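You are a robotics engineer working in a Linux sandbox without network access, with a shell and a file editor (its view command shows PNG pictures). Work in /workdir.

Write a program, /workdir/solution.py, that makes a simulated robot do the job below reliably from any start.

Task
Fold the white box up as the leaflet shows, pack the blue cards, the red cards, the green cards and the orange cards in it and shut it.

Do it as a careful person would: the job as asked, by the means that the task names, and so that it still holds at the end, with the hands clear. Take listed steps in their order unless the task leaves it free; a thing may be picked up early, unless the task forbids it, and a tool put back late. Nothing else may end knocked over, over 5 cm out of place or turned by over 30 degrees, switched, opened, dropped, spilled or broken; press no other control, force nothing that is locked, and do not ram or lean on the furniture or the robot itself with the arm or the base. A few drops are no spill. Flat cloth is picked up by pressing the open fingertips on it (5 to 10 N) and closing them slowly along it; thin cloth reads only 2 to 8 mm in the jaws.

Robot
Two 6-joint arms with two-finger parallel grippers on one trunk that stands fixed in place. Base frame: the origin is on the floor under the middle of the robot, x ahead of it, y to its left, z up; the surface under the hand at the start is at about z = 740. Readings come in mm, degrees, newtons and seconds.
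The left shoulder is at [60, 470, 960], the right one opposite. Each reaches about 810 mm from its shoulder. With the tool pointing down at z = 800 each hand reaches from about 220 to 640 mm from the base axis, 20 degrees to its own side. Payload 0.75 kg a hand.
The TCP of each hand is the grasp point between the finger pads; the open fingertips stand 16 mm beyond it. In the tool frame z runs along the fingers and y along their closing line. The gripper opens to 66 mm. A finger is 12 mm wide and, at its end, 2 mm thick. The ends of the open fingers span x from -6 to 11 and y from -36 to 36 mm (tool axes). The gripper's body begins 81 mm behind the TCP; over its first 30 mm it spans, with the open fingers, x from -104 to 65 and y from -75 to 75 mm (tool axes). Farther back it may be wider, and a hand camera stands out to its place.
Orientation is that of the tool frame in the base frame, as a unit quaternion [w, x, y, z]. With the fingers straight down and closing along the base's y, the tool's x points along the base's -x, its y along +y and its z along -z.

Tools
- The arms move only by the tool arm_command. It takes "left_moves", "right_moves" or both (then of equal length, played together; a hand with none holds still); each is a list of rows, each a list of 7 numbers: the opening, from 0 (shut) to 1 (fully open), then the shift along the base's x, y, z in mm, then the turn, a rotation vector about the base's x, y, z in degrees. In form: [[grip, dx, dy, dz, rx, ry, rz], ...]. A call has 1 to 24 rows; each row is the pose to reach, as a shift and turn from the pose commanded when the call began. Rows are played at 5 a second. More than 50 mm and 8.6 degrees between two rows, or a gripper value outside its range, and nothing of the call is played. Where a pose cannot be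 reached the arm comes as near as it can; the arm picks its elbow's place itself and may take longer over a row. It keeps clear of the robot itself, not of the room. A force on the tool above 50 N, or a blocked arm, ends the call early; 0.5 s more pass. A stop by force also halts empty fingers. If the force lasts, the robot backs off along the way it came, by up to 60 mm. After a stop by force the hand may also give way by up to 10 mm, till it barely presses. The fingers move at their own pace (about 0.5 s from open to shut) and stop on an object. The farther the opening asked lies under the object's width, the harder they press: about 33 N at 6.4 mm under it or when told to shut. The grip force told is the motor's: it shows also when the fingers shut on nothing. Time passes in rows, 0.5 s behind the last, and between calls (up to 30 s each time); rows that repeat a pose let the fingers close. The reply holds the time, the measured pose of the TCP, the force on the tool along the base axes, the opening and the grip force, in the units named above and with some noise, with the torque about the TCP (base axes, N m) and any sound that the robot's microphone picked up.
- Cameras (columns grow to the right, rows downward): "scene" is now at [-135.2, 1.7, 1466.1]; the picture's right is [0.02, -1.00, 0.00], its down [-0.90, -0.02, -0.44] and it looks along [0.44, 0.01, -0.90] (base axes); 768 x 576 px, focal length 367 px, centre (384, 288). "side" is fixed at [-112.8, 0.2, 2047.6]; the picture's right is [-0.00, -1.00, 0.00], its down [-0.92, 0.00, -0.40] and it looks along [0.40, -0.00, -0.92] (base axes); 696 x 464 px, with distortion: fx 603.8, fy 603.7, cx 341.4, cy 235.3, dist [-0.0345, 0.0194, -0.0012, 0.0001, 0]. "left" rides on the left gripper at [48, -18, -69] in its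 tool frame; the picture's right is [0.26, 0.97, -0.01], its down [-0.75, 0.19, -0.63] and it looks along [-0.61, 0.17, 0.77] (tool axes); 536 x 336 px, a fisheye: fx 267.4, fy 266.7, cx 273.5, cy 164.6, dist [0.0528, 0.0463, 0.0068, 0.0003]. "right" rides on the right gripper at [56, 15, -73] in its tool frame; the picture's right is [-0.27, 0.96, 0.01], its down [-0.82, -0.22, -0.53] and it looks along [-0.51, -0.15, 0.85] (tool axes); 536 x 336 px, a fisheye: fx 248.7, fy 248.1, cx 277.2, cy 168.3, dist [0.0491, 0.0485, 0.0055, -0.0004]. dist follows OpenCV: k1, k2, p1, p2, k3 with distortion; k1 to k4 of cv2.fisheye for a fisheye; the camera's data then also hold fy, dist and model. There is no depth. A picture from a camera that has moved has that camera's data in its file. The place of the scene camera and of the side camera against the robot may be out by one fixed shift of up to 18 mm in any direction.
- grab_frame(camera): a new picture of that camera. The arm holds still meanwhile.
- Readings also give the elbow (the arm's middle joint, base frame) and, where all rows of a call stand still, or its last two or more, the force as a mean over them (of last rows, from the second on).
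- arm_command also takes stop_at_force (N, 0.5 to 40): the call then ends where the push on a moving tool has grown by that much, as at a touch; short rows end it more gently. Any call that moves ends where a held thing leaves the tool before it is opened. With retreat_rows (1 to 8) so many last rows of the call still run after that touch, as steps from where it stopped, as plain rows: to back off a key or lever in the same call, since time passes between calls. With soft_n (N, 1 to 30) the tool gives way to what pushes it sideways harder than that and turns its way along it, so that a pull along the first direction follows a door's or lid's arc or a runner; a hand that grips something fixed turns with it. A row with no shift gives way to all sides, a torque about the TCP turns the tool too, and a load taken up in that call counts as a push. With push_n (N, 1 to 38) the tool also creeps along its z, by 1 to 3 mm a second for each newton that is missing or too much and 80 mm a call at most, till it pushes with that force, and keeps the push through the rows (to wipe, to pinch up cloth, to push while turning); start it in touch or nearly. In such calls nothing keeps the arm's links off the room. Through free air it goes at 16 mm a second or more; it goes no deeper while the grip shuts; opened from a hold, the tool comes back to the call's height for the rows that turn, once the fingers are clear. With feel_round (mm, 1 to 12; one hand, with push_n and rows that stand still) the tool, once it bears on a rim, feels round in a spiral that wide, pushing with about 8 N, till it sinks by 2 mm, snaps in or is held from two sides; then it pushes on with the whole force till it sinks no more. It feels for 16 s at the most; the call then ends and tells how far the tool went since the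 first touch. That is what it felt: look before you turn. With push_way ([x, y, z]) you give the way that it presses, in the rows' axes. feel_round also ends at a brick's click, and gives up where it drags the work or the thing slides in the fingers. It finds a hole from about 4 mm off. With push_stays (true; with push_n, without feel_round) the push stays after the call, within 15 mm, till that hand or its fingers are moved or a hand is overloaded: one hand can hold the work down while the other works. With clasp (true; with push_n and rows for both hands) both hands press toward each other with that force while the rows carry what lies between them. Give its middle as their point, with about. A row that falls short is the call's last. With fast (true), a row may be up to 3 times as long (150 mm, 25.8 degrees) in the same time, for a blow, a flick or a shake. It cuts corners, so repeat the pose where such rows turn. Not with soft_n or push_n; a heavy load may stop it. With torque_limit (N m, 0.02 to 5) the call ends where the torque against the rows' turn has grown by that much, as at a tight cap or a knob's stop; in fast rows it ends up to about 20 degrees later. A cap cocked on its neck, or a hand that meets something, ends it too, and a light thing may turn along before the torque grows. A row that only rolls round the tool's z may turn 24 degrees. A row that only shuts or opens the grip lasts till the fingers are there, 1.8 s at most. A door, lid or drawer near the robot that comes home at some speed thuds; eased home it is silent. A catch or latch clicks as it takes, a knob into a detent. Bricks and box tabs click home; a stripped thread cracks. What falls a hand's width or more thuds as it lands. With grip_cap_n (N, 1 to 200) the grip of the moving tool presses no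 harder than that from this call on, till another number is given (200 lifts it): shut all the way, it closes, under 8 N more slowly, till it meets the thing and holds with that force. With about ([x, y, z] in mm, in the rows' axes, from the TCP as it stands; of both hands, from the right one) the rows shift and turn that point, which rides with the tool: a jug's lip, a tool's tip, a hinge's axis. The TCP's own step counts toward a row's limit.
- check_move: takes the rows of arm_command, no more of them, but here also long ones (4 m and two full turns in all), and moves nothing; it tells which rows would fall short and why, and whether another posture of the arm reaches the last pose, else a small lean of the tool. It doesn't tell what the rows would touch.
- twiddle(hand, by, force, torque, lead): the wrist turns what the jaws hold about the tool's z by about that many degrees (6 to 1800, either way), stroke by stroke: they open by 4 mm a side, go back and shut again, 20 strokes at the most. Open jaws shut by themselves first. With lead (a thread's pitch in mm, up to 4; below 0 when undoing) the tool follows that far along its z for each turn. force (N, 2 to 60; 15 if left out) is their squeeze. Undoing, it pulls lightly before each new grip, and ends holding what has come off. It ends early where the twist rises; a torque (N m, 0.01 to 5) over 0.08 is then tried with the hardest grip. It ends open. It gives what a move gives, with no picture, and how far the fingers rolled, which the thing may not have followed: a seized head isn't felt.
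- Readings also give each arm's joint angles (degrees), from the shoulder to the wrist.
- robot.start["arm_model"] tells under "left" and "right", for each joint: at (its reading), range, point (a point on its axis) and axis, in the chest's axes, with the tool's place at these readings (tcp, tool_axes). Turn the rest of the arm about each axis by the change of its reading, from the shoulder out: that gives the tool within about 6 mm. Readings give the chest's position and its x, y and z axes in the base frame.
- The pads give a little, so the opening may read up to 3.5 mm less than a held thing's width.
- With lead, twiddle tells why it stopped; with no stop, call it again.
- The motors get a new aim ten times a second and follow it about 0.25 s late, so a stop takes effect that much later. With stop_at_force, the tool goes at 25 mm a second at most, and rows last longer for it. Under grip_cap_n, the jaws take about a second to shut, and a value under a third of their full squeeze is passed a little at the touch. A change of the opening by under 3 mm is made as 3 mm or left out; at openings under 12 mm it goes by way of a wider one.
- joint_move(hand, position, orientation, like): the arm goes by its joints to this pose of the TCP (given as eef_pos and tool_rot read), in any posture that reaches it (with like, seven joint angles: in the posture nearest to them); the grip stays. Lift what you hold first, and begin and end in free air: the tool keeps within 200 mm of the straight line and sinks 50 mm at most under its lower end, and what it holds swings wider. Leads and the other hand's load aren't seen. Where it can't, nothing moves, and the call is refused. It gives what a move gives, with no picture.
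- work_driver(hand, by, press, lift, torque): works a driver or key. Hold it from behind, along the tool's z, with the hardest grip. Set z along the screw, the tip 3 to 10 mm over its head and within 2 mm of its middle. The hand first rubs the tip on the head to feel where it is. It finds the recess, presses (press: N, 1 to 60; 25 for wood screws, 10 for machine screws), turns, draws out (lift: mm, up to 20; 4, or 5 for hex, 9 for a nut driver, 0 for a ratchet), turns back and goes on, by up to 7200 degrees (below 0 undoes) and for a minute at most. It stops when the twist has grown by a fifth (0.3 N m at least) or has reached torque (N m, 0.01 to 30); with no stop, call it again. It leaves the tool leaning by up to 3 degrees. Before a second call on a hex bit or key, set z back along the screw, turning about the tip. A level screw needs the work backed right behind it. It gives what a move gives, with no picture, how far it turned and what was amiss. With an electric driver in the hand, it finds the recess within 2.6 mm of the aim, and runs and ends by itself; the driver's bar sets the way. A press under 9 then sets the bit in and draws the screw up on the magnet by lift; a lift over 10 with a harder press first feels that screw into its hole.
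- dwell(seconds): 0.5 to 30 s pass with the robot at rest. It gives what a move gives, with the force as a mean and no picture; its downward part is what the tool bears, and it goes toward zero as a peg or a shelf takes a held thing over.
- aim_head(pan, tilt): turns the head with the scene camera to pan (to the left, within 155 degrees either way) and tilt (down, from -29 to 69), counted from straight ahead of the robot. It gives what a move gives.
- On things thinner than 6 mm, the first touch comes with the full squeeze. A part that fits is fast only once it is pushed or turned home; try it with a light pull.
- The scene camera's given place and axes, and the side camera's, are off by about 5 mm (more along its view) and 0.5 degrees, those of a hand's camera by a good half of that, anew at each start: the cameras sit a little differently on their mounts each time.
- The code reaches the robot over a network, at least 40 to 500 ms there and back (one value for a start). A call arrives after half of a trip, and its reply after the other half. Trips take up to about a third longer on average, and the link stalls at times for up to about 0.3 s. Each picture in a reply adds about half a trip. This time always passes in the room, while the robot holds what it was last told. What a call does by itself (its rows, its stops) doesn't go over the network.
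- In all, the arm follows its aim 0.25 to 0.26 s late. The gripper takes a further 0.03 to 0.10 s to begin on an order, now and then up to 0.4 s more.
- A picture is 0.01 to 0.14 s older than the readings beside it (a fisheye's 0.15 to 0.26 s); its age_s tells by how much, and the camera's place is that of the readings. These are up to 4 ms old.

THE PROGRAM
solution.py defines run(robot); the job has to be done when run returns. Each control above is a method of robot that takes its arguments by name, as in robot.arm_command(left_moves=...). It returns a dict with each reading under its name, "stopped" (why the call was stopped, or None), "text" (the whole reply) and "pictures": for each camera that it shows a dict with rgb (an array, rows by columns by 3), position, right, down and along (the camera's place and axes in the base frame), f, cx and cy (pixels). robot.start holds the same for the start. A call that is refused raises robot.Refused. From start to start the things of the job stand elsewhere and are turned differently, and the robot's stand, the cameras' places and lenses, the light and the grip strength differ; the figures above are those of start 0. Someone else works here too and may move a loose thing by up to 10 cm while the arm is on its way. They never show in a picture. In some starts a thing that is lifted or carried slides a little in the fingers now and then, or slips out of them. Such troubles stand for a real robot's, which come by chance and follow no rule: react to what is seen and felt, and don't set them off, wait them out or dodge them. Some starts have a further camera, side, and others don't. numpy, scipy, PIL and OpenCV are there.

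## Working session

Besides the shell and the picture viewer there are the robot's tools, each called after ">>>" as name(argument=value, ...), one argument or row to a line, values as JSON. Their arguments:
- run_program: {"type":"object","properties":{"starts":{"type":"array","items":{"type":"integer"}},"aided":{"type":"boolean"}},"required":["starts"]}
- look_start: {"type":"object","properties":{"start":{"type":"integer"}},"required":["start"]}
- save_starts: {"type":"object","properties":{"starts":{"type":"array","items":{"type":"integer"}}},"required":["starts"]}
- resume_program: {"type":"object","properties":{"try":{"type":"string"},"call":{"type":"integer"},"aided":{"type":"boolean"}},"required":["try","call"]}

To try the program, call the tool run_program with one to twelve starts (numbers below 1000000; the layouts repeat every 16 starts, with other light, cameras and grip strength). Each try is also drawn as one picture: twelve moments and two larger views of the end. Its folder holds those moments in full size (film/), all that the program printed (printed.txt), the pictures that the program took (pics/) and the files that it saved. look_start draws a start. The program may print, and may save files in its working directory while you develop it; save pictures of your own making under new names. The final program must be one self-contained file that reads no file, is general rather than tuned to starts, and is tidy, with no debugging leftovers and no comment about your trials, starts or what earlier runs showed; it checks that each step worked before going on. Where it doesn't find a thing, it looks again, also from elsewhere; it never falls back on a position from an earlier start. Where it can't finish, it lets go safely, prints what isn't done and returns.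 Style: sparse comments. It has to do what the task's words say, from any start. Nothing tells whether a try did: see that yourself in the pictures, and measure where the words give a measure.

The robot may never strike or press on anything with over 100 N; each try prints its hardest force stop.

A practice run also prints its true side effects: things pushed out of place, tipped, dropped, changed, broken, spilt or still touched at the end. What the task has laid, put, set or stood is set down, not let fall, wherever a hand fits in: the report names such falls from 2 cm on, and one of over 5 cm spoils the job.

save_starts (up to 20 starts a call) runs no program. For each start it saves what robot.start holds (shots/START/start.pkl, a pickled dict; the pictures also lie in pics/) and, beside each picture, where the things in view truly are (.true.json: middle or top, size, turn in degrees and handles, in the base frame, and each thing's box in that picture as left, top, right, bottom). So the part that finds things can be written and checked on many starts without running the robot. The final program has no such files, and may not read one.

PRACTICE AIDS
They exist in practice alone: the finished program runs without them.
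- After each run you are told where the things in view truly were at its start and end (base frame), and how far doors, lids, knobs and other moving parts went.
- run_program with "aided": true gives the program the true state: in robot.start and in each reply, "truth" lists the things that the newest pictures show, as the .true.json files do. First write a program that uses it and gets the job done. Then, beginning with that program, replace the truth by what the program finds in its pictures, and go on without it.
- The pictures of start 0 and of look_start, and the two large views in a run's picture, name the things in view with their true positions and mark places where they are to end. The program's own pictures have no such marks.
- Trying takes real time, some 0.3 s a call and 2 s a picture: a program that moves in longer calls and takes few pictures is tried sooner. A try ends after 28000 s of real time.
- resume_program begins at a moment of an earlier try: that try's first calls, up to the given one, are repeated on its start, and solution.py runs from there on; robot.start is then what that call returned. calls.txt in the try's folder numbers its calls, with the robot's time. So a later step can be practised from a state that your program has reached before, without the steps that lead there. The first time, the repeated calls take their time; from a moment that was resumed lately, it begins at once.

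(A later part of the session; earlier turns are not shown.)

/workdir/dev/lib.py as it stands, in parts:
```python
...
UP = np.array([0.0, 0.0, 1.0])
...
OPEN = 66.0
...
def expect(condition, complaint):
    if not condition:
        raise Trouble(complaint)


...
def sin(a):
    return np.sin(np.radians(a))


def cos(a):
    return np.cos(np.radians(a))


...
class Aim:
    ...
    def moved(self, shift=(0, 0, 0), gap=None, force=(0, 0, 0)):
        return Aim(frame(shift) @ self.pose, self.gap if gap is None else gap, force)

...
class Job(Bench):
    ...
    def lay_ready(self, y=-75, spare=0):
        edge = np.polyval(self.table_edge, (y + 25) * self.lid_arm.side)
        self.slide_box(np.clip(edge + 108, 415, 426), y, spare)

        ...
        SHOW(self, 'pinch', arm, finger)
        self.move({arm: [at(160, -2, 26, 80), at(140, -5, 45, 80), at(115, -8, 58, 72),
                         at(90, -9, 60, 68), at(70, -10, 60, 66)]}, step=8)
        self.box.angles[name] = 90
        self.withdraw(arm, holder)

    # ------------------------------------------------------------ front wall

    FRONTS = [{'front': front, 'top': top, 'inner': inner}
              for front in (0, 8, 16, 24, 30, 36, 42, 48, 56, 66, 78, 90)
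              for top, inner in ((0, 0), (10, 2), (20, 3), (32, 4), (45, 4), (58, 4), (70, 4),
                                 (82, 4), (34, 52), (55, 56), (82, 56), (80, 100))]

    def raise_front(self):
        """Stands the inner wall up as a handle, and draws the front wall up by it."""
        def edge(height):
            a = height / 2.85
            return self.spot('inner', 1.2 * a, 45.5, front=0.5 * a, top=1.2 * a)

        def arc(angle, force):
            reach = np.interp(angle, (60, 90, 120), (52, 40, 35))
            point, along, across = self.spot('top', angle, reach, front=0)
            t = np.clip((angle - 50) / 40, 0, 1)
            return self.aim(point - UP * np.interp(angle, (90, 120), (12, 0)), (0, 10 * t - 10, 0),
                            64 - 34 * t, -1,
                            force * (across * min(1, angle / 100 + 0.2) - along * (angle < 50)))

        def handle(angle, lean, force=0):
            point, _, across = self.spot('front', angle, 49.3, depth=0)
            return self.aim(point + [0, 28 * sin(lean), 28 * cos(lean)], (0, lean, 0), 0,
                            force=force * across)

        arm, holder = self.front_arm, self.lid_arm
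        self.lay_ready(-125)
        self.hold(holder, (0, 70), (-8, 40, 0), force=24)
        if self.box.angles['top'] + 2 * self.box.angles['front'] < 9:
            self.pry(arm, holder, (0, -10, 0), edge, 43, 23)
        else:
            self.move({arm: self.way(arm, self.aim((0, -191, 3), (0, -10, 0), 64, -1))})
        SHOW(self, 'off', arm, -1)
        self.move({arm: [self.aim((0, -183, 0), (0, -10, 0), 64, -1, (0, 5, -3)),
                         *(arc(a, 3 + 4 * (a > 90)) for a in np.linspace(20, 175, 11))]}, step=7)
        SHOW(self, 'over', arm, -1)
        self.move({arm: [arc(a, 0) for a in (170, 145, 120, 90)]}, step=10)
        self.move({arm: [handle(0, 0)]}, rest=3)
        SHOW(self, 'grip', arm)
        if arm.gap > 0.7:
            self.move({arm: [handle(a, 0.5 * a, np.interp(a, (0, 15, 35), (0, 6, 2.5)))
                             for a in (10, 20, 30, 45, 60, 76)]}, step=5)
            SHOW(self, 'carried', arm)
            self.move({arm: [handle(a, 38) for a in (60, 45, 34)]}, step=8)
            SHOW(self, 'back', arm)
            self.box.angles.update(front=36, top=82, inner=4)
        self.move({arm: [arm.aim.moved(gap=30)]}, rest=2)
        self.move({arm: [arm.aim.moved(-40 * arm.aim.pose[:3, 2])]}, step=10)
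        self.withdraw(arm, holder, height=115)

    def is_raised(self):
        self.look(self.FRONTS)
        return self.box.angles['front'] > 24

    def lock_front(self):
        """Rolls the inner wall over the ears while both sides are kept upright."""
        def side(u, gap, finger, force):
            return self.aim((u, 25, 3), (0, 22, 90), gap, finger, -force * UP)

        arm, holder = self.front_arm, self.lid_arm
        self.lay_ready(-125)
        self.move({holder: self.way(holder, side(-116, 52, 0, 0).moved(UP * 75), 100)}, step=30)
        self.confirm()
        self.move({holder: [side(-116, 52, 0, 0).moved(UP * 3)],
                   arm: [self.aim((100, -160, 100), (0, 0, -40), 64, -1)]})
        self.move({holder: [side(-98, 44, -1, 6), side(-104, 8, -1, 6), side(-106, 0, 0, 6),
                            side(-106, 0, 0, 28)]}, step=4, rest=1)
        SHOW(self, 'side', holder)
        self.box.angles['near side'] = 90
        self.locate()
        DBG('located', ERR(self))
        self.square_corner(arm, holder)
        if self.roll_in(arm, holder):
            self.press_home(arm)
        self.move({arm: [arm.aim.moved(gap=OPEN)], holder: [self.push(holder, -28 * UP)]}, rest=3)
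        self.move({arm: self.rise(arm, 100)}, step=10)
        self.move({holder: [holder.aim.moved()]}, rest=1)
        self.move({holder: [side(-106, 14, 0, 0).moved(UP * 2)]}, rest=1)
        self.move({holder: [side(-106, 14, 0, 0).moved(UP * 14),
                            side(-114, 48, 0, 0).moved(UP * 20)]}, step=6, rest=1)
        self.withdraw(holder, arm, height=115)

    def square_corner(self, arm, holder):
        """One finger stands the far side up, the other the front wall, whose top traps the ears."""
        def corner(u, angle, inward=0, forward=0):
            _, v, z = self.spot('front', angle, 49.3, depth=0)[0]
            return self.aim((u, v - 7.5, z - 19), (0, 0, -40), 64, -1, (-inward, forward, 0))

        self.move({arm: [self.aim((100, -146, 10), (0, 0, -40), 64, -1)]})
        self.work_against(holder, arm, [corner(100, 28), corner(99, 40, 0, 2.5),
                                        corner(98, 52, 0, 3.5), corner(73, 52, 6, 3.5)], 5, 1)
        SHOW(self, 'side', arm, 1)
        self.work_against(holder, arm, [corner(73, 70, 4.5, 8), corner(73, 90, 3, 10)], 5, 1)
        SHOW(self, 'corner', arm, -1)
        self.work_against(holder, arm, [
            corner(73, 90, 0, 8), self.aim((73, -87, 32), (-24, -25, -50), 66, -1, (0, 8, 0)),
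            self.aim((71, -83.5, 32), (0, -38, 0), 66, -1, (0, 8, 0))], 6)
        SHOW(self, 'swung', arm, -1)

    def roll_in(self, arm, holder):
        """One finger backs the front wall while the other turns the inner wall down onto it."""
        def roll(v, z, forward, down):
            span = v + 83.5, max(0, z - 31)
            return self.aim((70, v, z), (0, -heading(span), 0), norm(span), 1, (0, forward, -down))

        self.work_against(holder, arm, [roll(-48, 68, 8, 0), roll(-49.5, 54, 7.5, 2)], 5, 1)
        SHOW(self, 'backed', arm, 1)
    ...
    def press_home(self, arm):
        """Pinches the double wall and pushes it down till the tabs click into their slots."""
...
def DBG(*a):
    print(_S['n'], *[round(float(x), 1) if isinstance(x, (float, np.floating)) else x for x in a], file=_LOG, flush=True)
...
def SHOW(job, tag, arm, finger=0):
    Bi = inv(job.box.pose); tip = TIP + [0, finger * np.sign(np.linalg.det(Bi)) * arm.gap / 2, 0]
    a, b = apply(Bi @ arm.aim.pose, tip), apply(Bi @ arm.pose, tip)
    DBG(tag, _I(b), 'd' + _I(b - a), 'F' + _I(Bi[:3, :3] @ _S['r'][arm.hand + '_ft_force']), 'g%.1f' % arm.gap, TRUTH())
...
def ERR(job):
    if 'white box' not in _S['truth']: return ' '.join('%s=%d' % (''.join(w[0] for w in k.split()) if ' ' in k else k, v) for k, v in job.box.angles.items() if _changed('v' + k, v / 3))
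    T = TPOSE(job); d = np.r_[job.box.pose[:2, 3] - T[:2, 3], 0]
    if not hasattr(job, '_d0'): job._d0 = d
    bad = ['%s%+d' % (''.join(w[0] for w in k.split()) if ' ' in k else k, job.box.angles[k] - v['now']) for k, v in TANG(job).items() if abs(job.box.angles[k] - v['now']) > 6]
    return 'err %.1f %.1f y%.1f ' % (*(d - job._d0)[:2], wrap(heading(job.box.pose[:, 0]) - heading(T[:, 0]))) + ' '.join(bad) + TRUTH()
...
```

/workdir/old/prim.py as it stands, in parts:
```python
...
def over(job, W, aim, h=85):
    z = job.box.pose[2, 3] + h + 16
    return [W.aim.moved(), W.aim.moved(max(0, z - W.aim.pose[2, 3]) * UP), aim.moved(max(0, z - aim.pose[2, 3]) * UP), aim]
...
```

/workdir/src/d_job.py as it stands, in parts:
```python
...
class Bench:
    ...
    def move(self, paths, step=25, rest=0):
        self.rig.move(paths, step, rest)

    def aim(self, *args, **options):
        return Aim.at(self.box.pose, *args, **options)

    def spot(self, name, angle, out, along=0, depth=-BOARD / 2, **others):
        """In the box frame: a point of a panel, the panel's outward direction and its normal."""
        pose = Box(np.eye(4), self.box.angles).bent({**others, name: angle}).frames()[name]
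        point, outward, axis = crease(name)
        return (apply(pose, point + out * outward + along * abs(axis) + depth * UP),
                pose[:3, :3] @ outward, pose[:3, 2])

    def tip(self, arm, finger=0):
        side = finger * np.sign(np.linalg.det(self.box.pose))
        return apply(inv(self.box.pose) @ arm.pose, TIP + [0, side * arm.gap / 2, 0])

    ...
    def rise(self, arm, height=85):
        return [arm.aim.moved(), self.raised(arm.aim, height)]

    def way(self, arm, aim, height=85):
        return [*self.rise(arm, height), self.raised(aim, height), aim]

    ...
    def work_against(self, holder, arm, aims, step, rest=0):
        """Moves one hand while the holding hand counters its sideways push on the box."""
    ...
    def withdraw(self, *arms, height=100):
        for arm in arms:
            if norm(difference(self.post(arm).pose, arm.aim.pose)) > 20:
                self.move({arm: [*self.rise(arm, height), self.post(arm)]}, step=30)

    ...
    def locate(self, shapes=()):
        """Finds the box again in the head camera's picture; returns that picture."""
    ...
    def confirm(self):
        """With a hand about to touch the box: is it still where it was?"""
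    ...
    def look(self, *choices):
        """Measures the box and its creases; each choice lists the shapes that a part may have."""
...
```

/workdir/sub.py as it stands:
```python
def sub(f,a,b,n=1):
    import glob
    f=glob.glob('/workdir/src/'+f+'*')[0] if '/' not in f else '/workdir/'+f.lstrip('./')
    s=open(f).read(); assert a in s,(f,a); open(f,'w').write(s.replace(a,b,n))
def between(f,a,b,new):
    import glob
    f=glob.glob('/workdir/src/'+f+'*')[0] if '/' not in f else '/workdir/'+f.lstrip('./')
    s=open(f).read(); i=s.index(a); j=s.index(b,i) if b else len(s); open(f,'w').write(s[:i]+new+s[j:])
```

```bash
cd /workdir && cat > /tmp/ed10.py <<'EOF'
import sys; sys.path.insert(0,'/workdir')
from sub import *
between('e_',"    FRONTS = [","    def square_corner(",'''    FRONTS = [{'front': front, 'top': top, 'inner': inner}
              for front in (0, 8, 16, 24, 30, 36, 42, 48, 56, 66, 78, 90)
              for top, inner in ((0, 0), (16, 2), (32, 4), (45, 4), (58, 4), (70, 4), (82, 4),
                                 (10, 82), (55, 56), (82, 56), (84, 96))]

    def on_side(self, u, gap, height=3, finger=0, force=0):
        return self.aim((u, 25, height), (0, 22, 90), gap, finger, -force * UP)

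    def take_side(self):
        """Pinches the near side upright and pins the box to the table by it."""
        arm, side = self.lid_arm, self.on_side
        self.move({arm: self.way(arm, side(-116, 52, 78), 100)}, step=30)
        self.confirm()
        self.move({arm: [side(-116, 52, 6)]})
        self.move({arm: [side(-98, 44, 3, -1, 6), side(-104, 8, 3, -1, 6), side(-106, 0, force=6),
                         side(-106, 0, force=28)]}, step=4, rest=1)
        SHOW(self, 'side', arm)
        expect(arm.gap > 0.7, 'the near side is not between the fingers')
        slack, self.box.angles['near side'] = self.box.angles['near side'], 90
        self.locate()
        DBG('located', ERR(self))
        self.box.angles['near side'] = slack

    def free_side(self):
        arm, side = self.lid_arm, self.on_side
        self.move({arm: [side(-106, 0)]}, rest=1)
        self.move({arm: [side(-106, 14, 5)]}, rest=1)
        self.move({arm: [side(-106, 14, 17), side(-114, 48, 23)]}, step=6, rest=1)
        self.withdraw(arm)

    def raise_front(self):
        """Stands the front wall up and creases the inner wall so that it stays bent over."""
        def push(front, top=0, force=3):
            reach = np.interp(front, (45, 80), (52, 44))
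            point, along, across = self.spot('top', top, reach, front=front)
            return self.aim(point + [0, 3.5, -9], (0, np.interp(front, (50, 90), (-22, -5)), 0), 64,
                            -1, force * across - 4 * along * (front < 45))

        arm, holder = self.front_arm, self.lid_arm
        self.lay_ready(-125)
        self.take_side()
        self.move({arm: self.way(arm, self.aim((0, -194, 12), (0, -22, 0), 64, -1))})
        self.move({holder: [self.on_side(-106, 0), self.on_side(-106, 0, 25)],
                   arm: [self.aim((0, -192, 0), (0, -22, 0), 64, -1)]}, step=6)
        self.work_against(holder, arm, [push(6, force=0), push(8, force=0)], 4)
        SHOW(self, 'under', arm, -1)
        self.move({holder: [self.on_side(-106, 0), self.on_side(-106, 0, force=28)]}, step=6)
        self.work_against(holder, arm, [push(a) for a in (15, 22, 30, 38)], 5)
        SHOW(self, 'lifted', arm, -1)
        self.work_against(holder, arm, [push(a, force=2) for a in range(50, 91, 10)], 8)
        for force in (5, 9, 13):
            self.work_against(holder, arm, [push(90, 32, force)], 4, 1)
            SHOW(self, 'broken', arm, -1)
            if self.tip(arm, -1)[1] > -55:
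                break
        self.crease_top(arm, holder)
        self.move({arm: self.rise(arm, 115)}, step=15)
        self.free_side()

    def crease_top(self, arm, holder):
        """Takes the inner wall, lays the front wall back by it and presses the two together."""
        def handle(front, lean, gap=0):
            point = self.spot('front', front, 49.3, depth=0)[0]
            return self.aim(point + [0, 30 * sin(lean), 30 * cos(lean)], (0, lean, 0), gap)

        def press(top, lean, gap, force=0):
            point, _, across = self.spot('top', top, 32, front=0)
            return self.aim(point, (0, lean, 0), gap, -1, force * across)

        self.work_against(holder, arm, [handle(72, 15, 40)], 8)
        self.move({arm: [handle(72, 15)]}, rest=3)
        SHOW(self, 'grip', arm)
        if arm.gap > 0.7:
            self.move({arm: [handle(a, 38 - 0.3 * a) for a in (60, 45, 30, 15, 0)]}, step=7)
            SHOW(self, 'laid', arm)
            self.move({arm: [press(130, 36, 14), press(145, 20, 26, 3), press(160, 5, 28, 6),
                             press(175, 0, 28, 8)]}, step=5, rest=1)
            SHOW(self, 'over', arm, -1)
            self.move({arm: [press(top, 0, 38) for top in (170, 145, 120, 90)]}, step=8)
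            self.box.angles.update(front=30, top=82, inner=4)

    def is_raised(self):
        self.look(self.FRONTS)
        return self.box.angles['front'] > 18 and self.box.angles['top'] > 60

    def lock_front(self):
        """Rolls the inner wall over the ears while both sides are kept upright."""
        arm, holder = self.front_arm, self.lid_arm
        self.lay_ready(-125)
        self.take_side()
        self.square_corner(arm, holder)
        if self.roll_in(arm, holder):
            self.press_home(arm)
        self.move({arm: [arm.aim.moved(gap=OPEN)], holder: [self.push(holder, -28 * UP)]}, rest=3)
        self.move({arm: self.rise(arm, 100)}, step=10)
        self.free_side()

''')
sub('e_',"self.move({arm: [self.aim((100, -146, 10), (0, 0, -40), 64, -1)]})","self.move({arm: self.way(arm, self.aim((100, -146, 8), (0, 0, -40), 64, -1), 100)})")
EOF
python3 /tmp/ed10.py; ./build all; ./dry | grep -E 'rais|lock|ok'; MIRROR=-1 EDGE=330 ./dry | grep -E 'rais|lock|ok'; UNTIL=locking TRIES=1 ./build all 048_start2:farbackear;  awk '/AGAIN rais/{f=1} f' runs/048_start7/log.txt | grep -v packs | head -n 7 | cut -c1-150; grep -B12 -A8 slipped runs/048_start11/log.txt | cut -c1-170
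```

```text
138 ['r'] raising raise_front:25>crease_top:14 {'hands': 7}
139 ['r'] raising raise_front:25>crease_top:16 {'hands': 5}
dry ok: 314 moves, 846 s
138 ['l'] raising raise_front:25>crease_top:14 {'hands': 7}
139 ['l'] raising raise_front:25>crease_top:16 {'hands': 5}
dry ok: 316 moves, 852 s
resume runs/048_start2 call 168
319 AGAIN raising the front wall
334 look [69, 76, 37] err 1.0 -0.0 y-0.2 front-9 top+71 inner-76| (427 -126 747 1 0) 
349 look [66, 76, 35] err 0.8 -0.3 y-0.3 front-9 top+71 inner-76| (426 -123 747 1 0) 
364 look [68, 74, 36] err 0.6 -0.3 y-0.3 front-9 top+71 inner-76| front=28
379 look [65, 71, 36] err 0.7 0.0 y0.4 front-9 top+71 inner-76| (426 -125 747 0 0) 
379 TROUBLE raising the front wall the box did not slide | 
386 look [64, 75, 35] err 0.8 0.3 y0.4 front-9 top+71 inner-77| 
34 == CKPT finding t=56 | 
36 packs b(-2 0 0 1) s1.5 r(-2 -2 0 -3) s1.9 g(-2 -1 -1 1) s1.6 o(-3 3 -1 -3) s1.4
36 grasp green 0 60.0 0.0 0
38 inspect 199 g(-2 0 0 0) s1.7
43 down (-166 341 7) d(3 0 1) F(1 0 2) g66.0 | 
44 shut (-167 342 6) d(1 1 0) F(0 0 4) g53.6 | 
50 set (-182 362 6) d(-2 1 0) F(0 2 8) g53.6 | 
53 grasp red 0 85.0 0.0 0
55 inspect 181 r(2 1 0 0) s1.6
60 down (62 -259 5) d(0 2 0) F(0 0 2) g66.0 | 
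61 shut (62 -259 4) d(0 2 -1) F(-4 -2 3) g53.6 | 
63   !! stopped in row 15 (right hand): the held thing left the tool; the commanded pose is now th []
66 TROUBLE laying the box ready the red cards slipped out of the fingers | 
68 AGAIN laying the box ready
70 packs b(-2 0 0 1) s1.5 r(-4 1 -1 -3) s1.8 g(-2 -4 0 1) s1.5 o(-3 3 -1 -3) s1.4
70 grasp red 0 20.0 0.0 0
72 inspect 152 r(1 1 0 0) s1.4
75 down (63 -289 5) d(2 0 1) F(0 1 3) g65.6 | 
76 shut (62 -289 4) d(2 0 0) F(0 0 1) g53.6 | 
80 set (61 -300 4) d(1 -1 0) F(2 3 10) g53.6 | 
95 look [97, 89, 96] err 0.5 -0.3 y-0.3 | (420 -74 751 0 0) 
```

```bash
cd /workdir && wc -l src/*
```

```text
  246 src/a_core.py
  377 src/b_vision.py
  115 src/b_y_packs.py
   90 src/c_rig.py
  420 src/d_job.py
  444 src/e_steps.py
 1692 total
```

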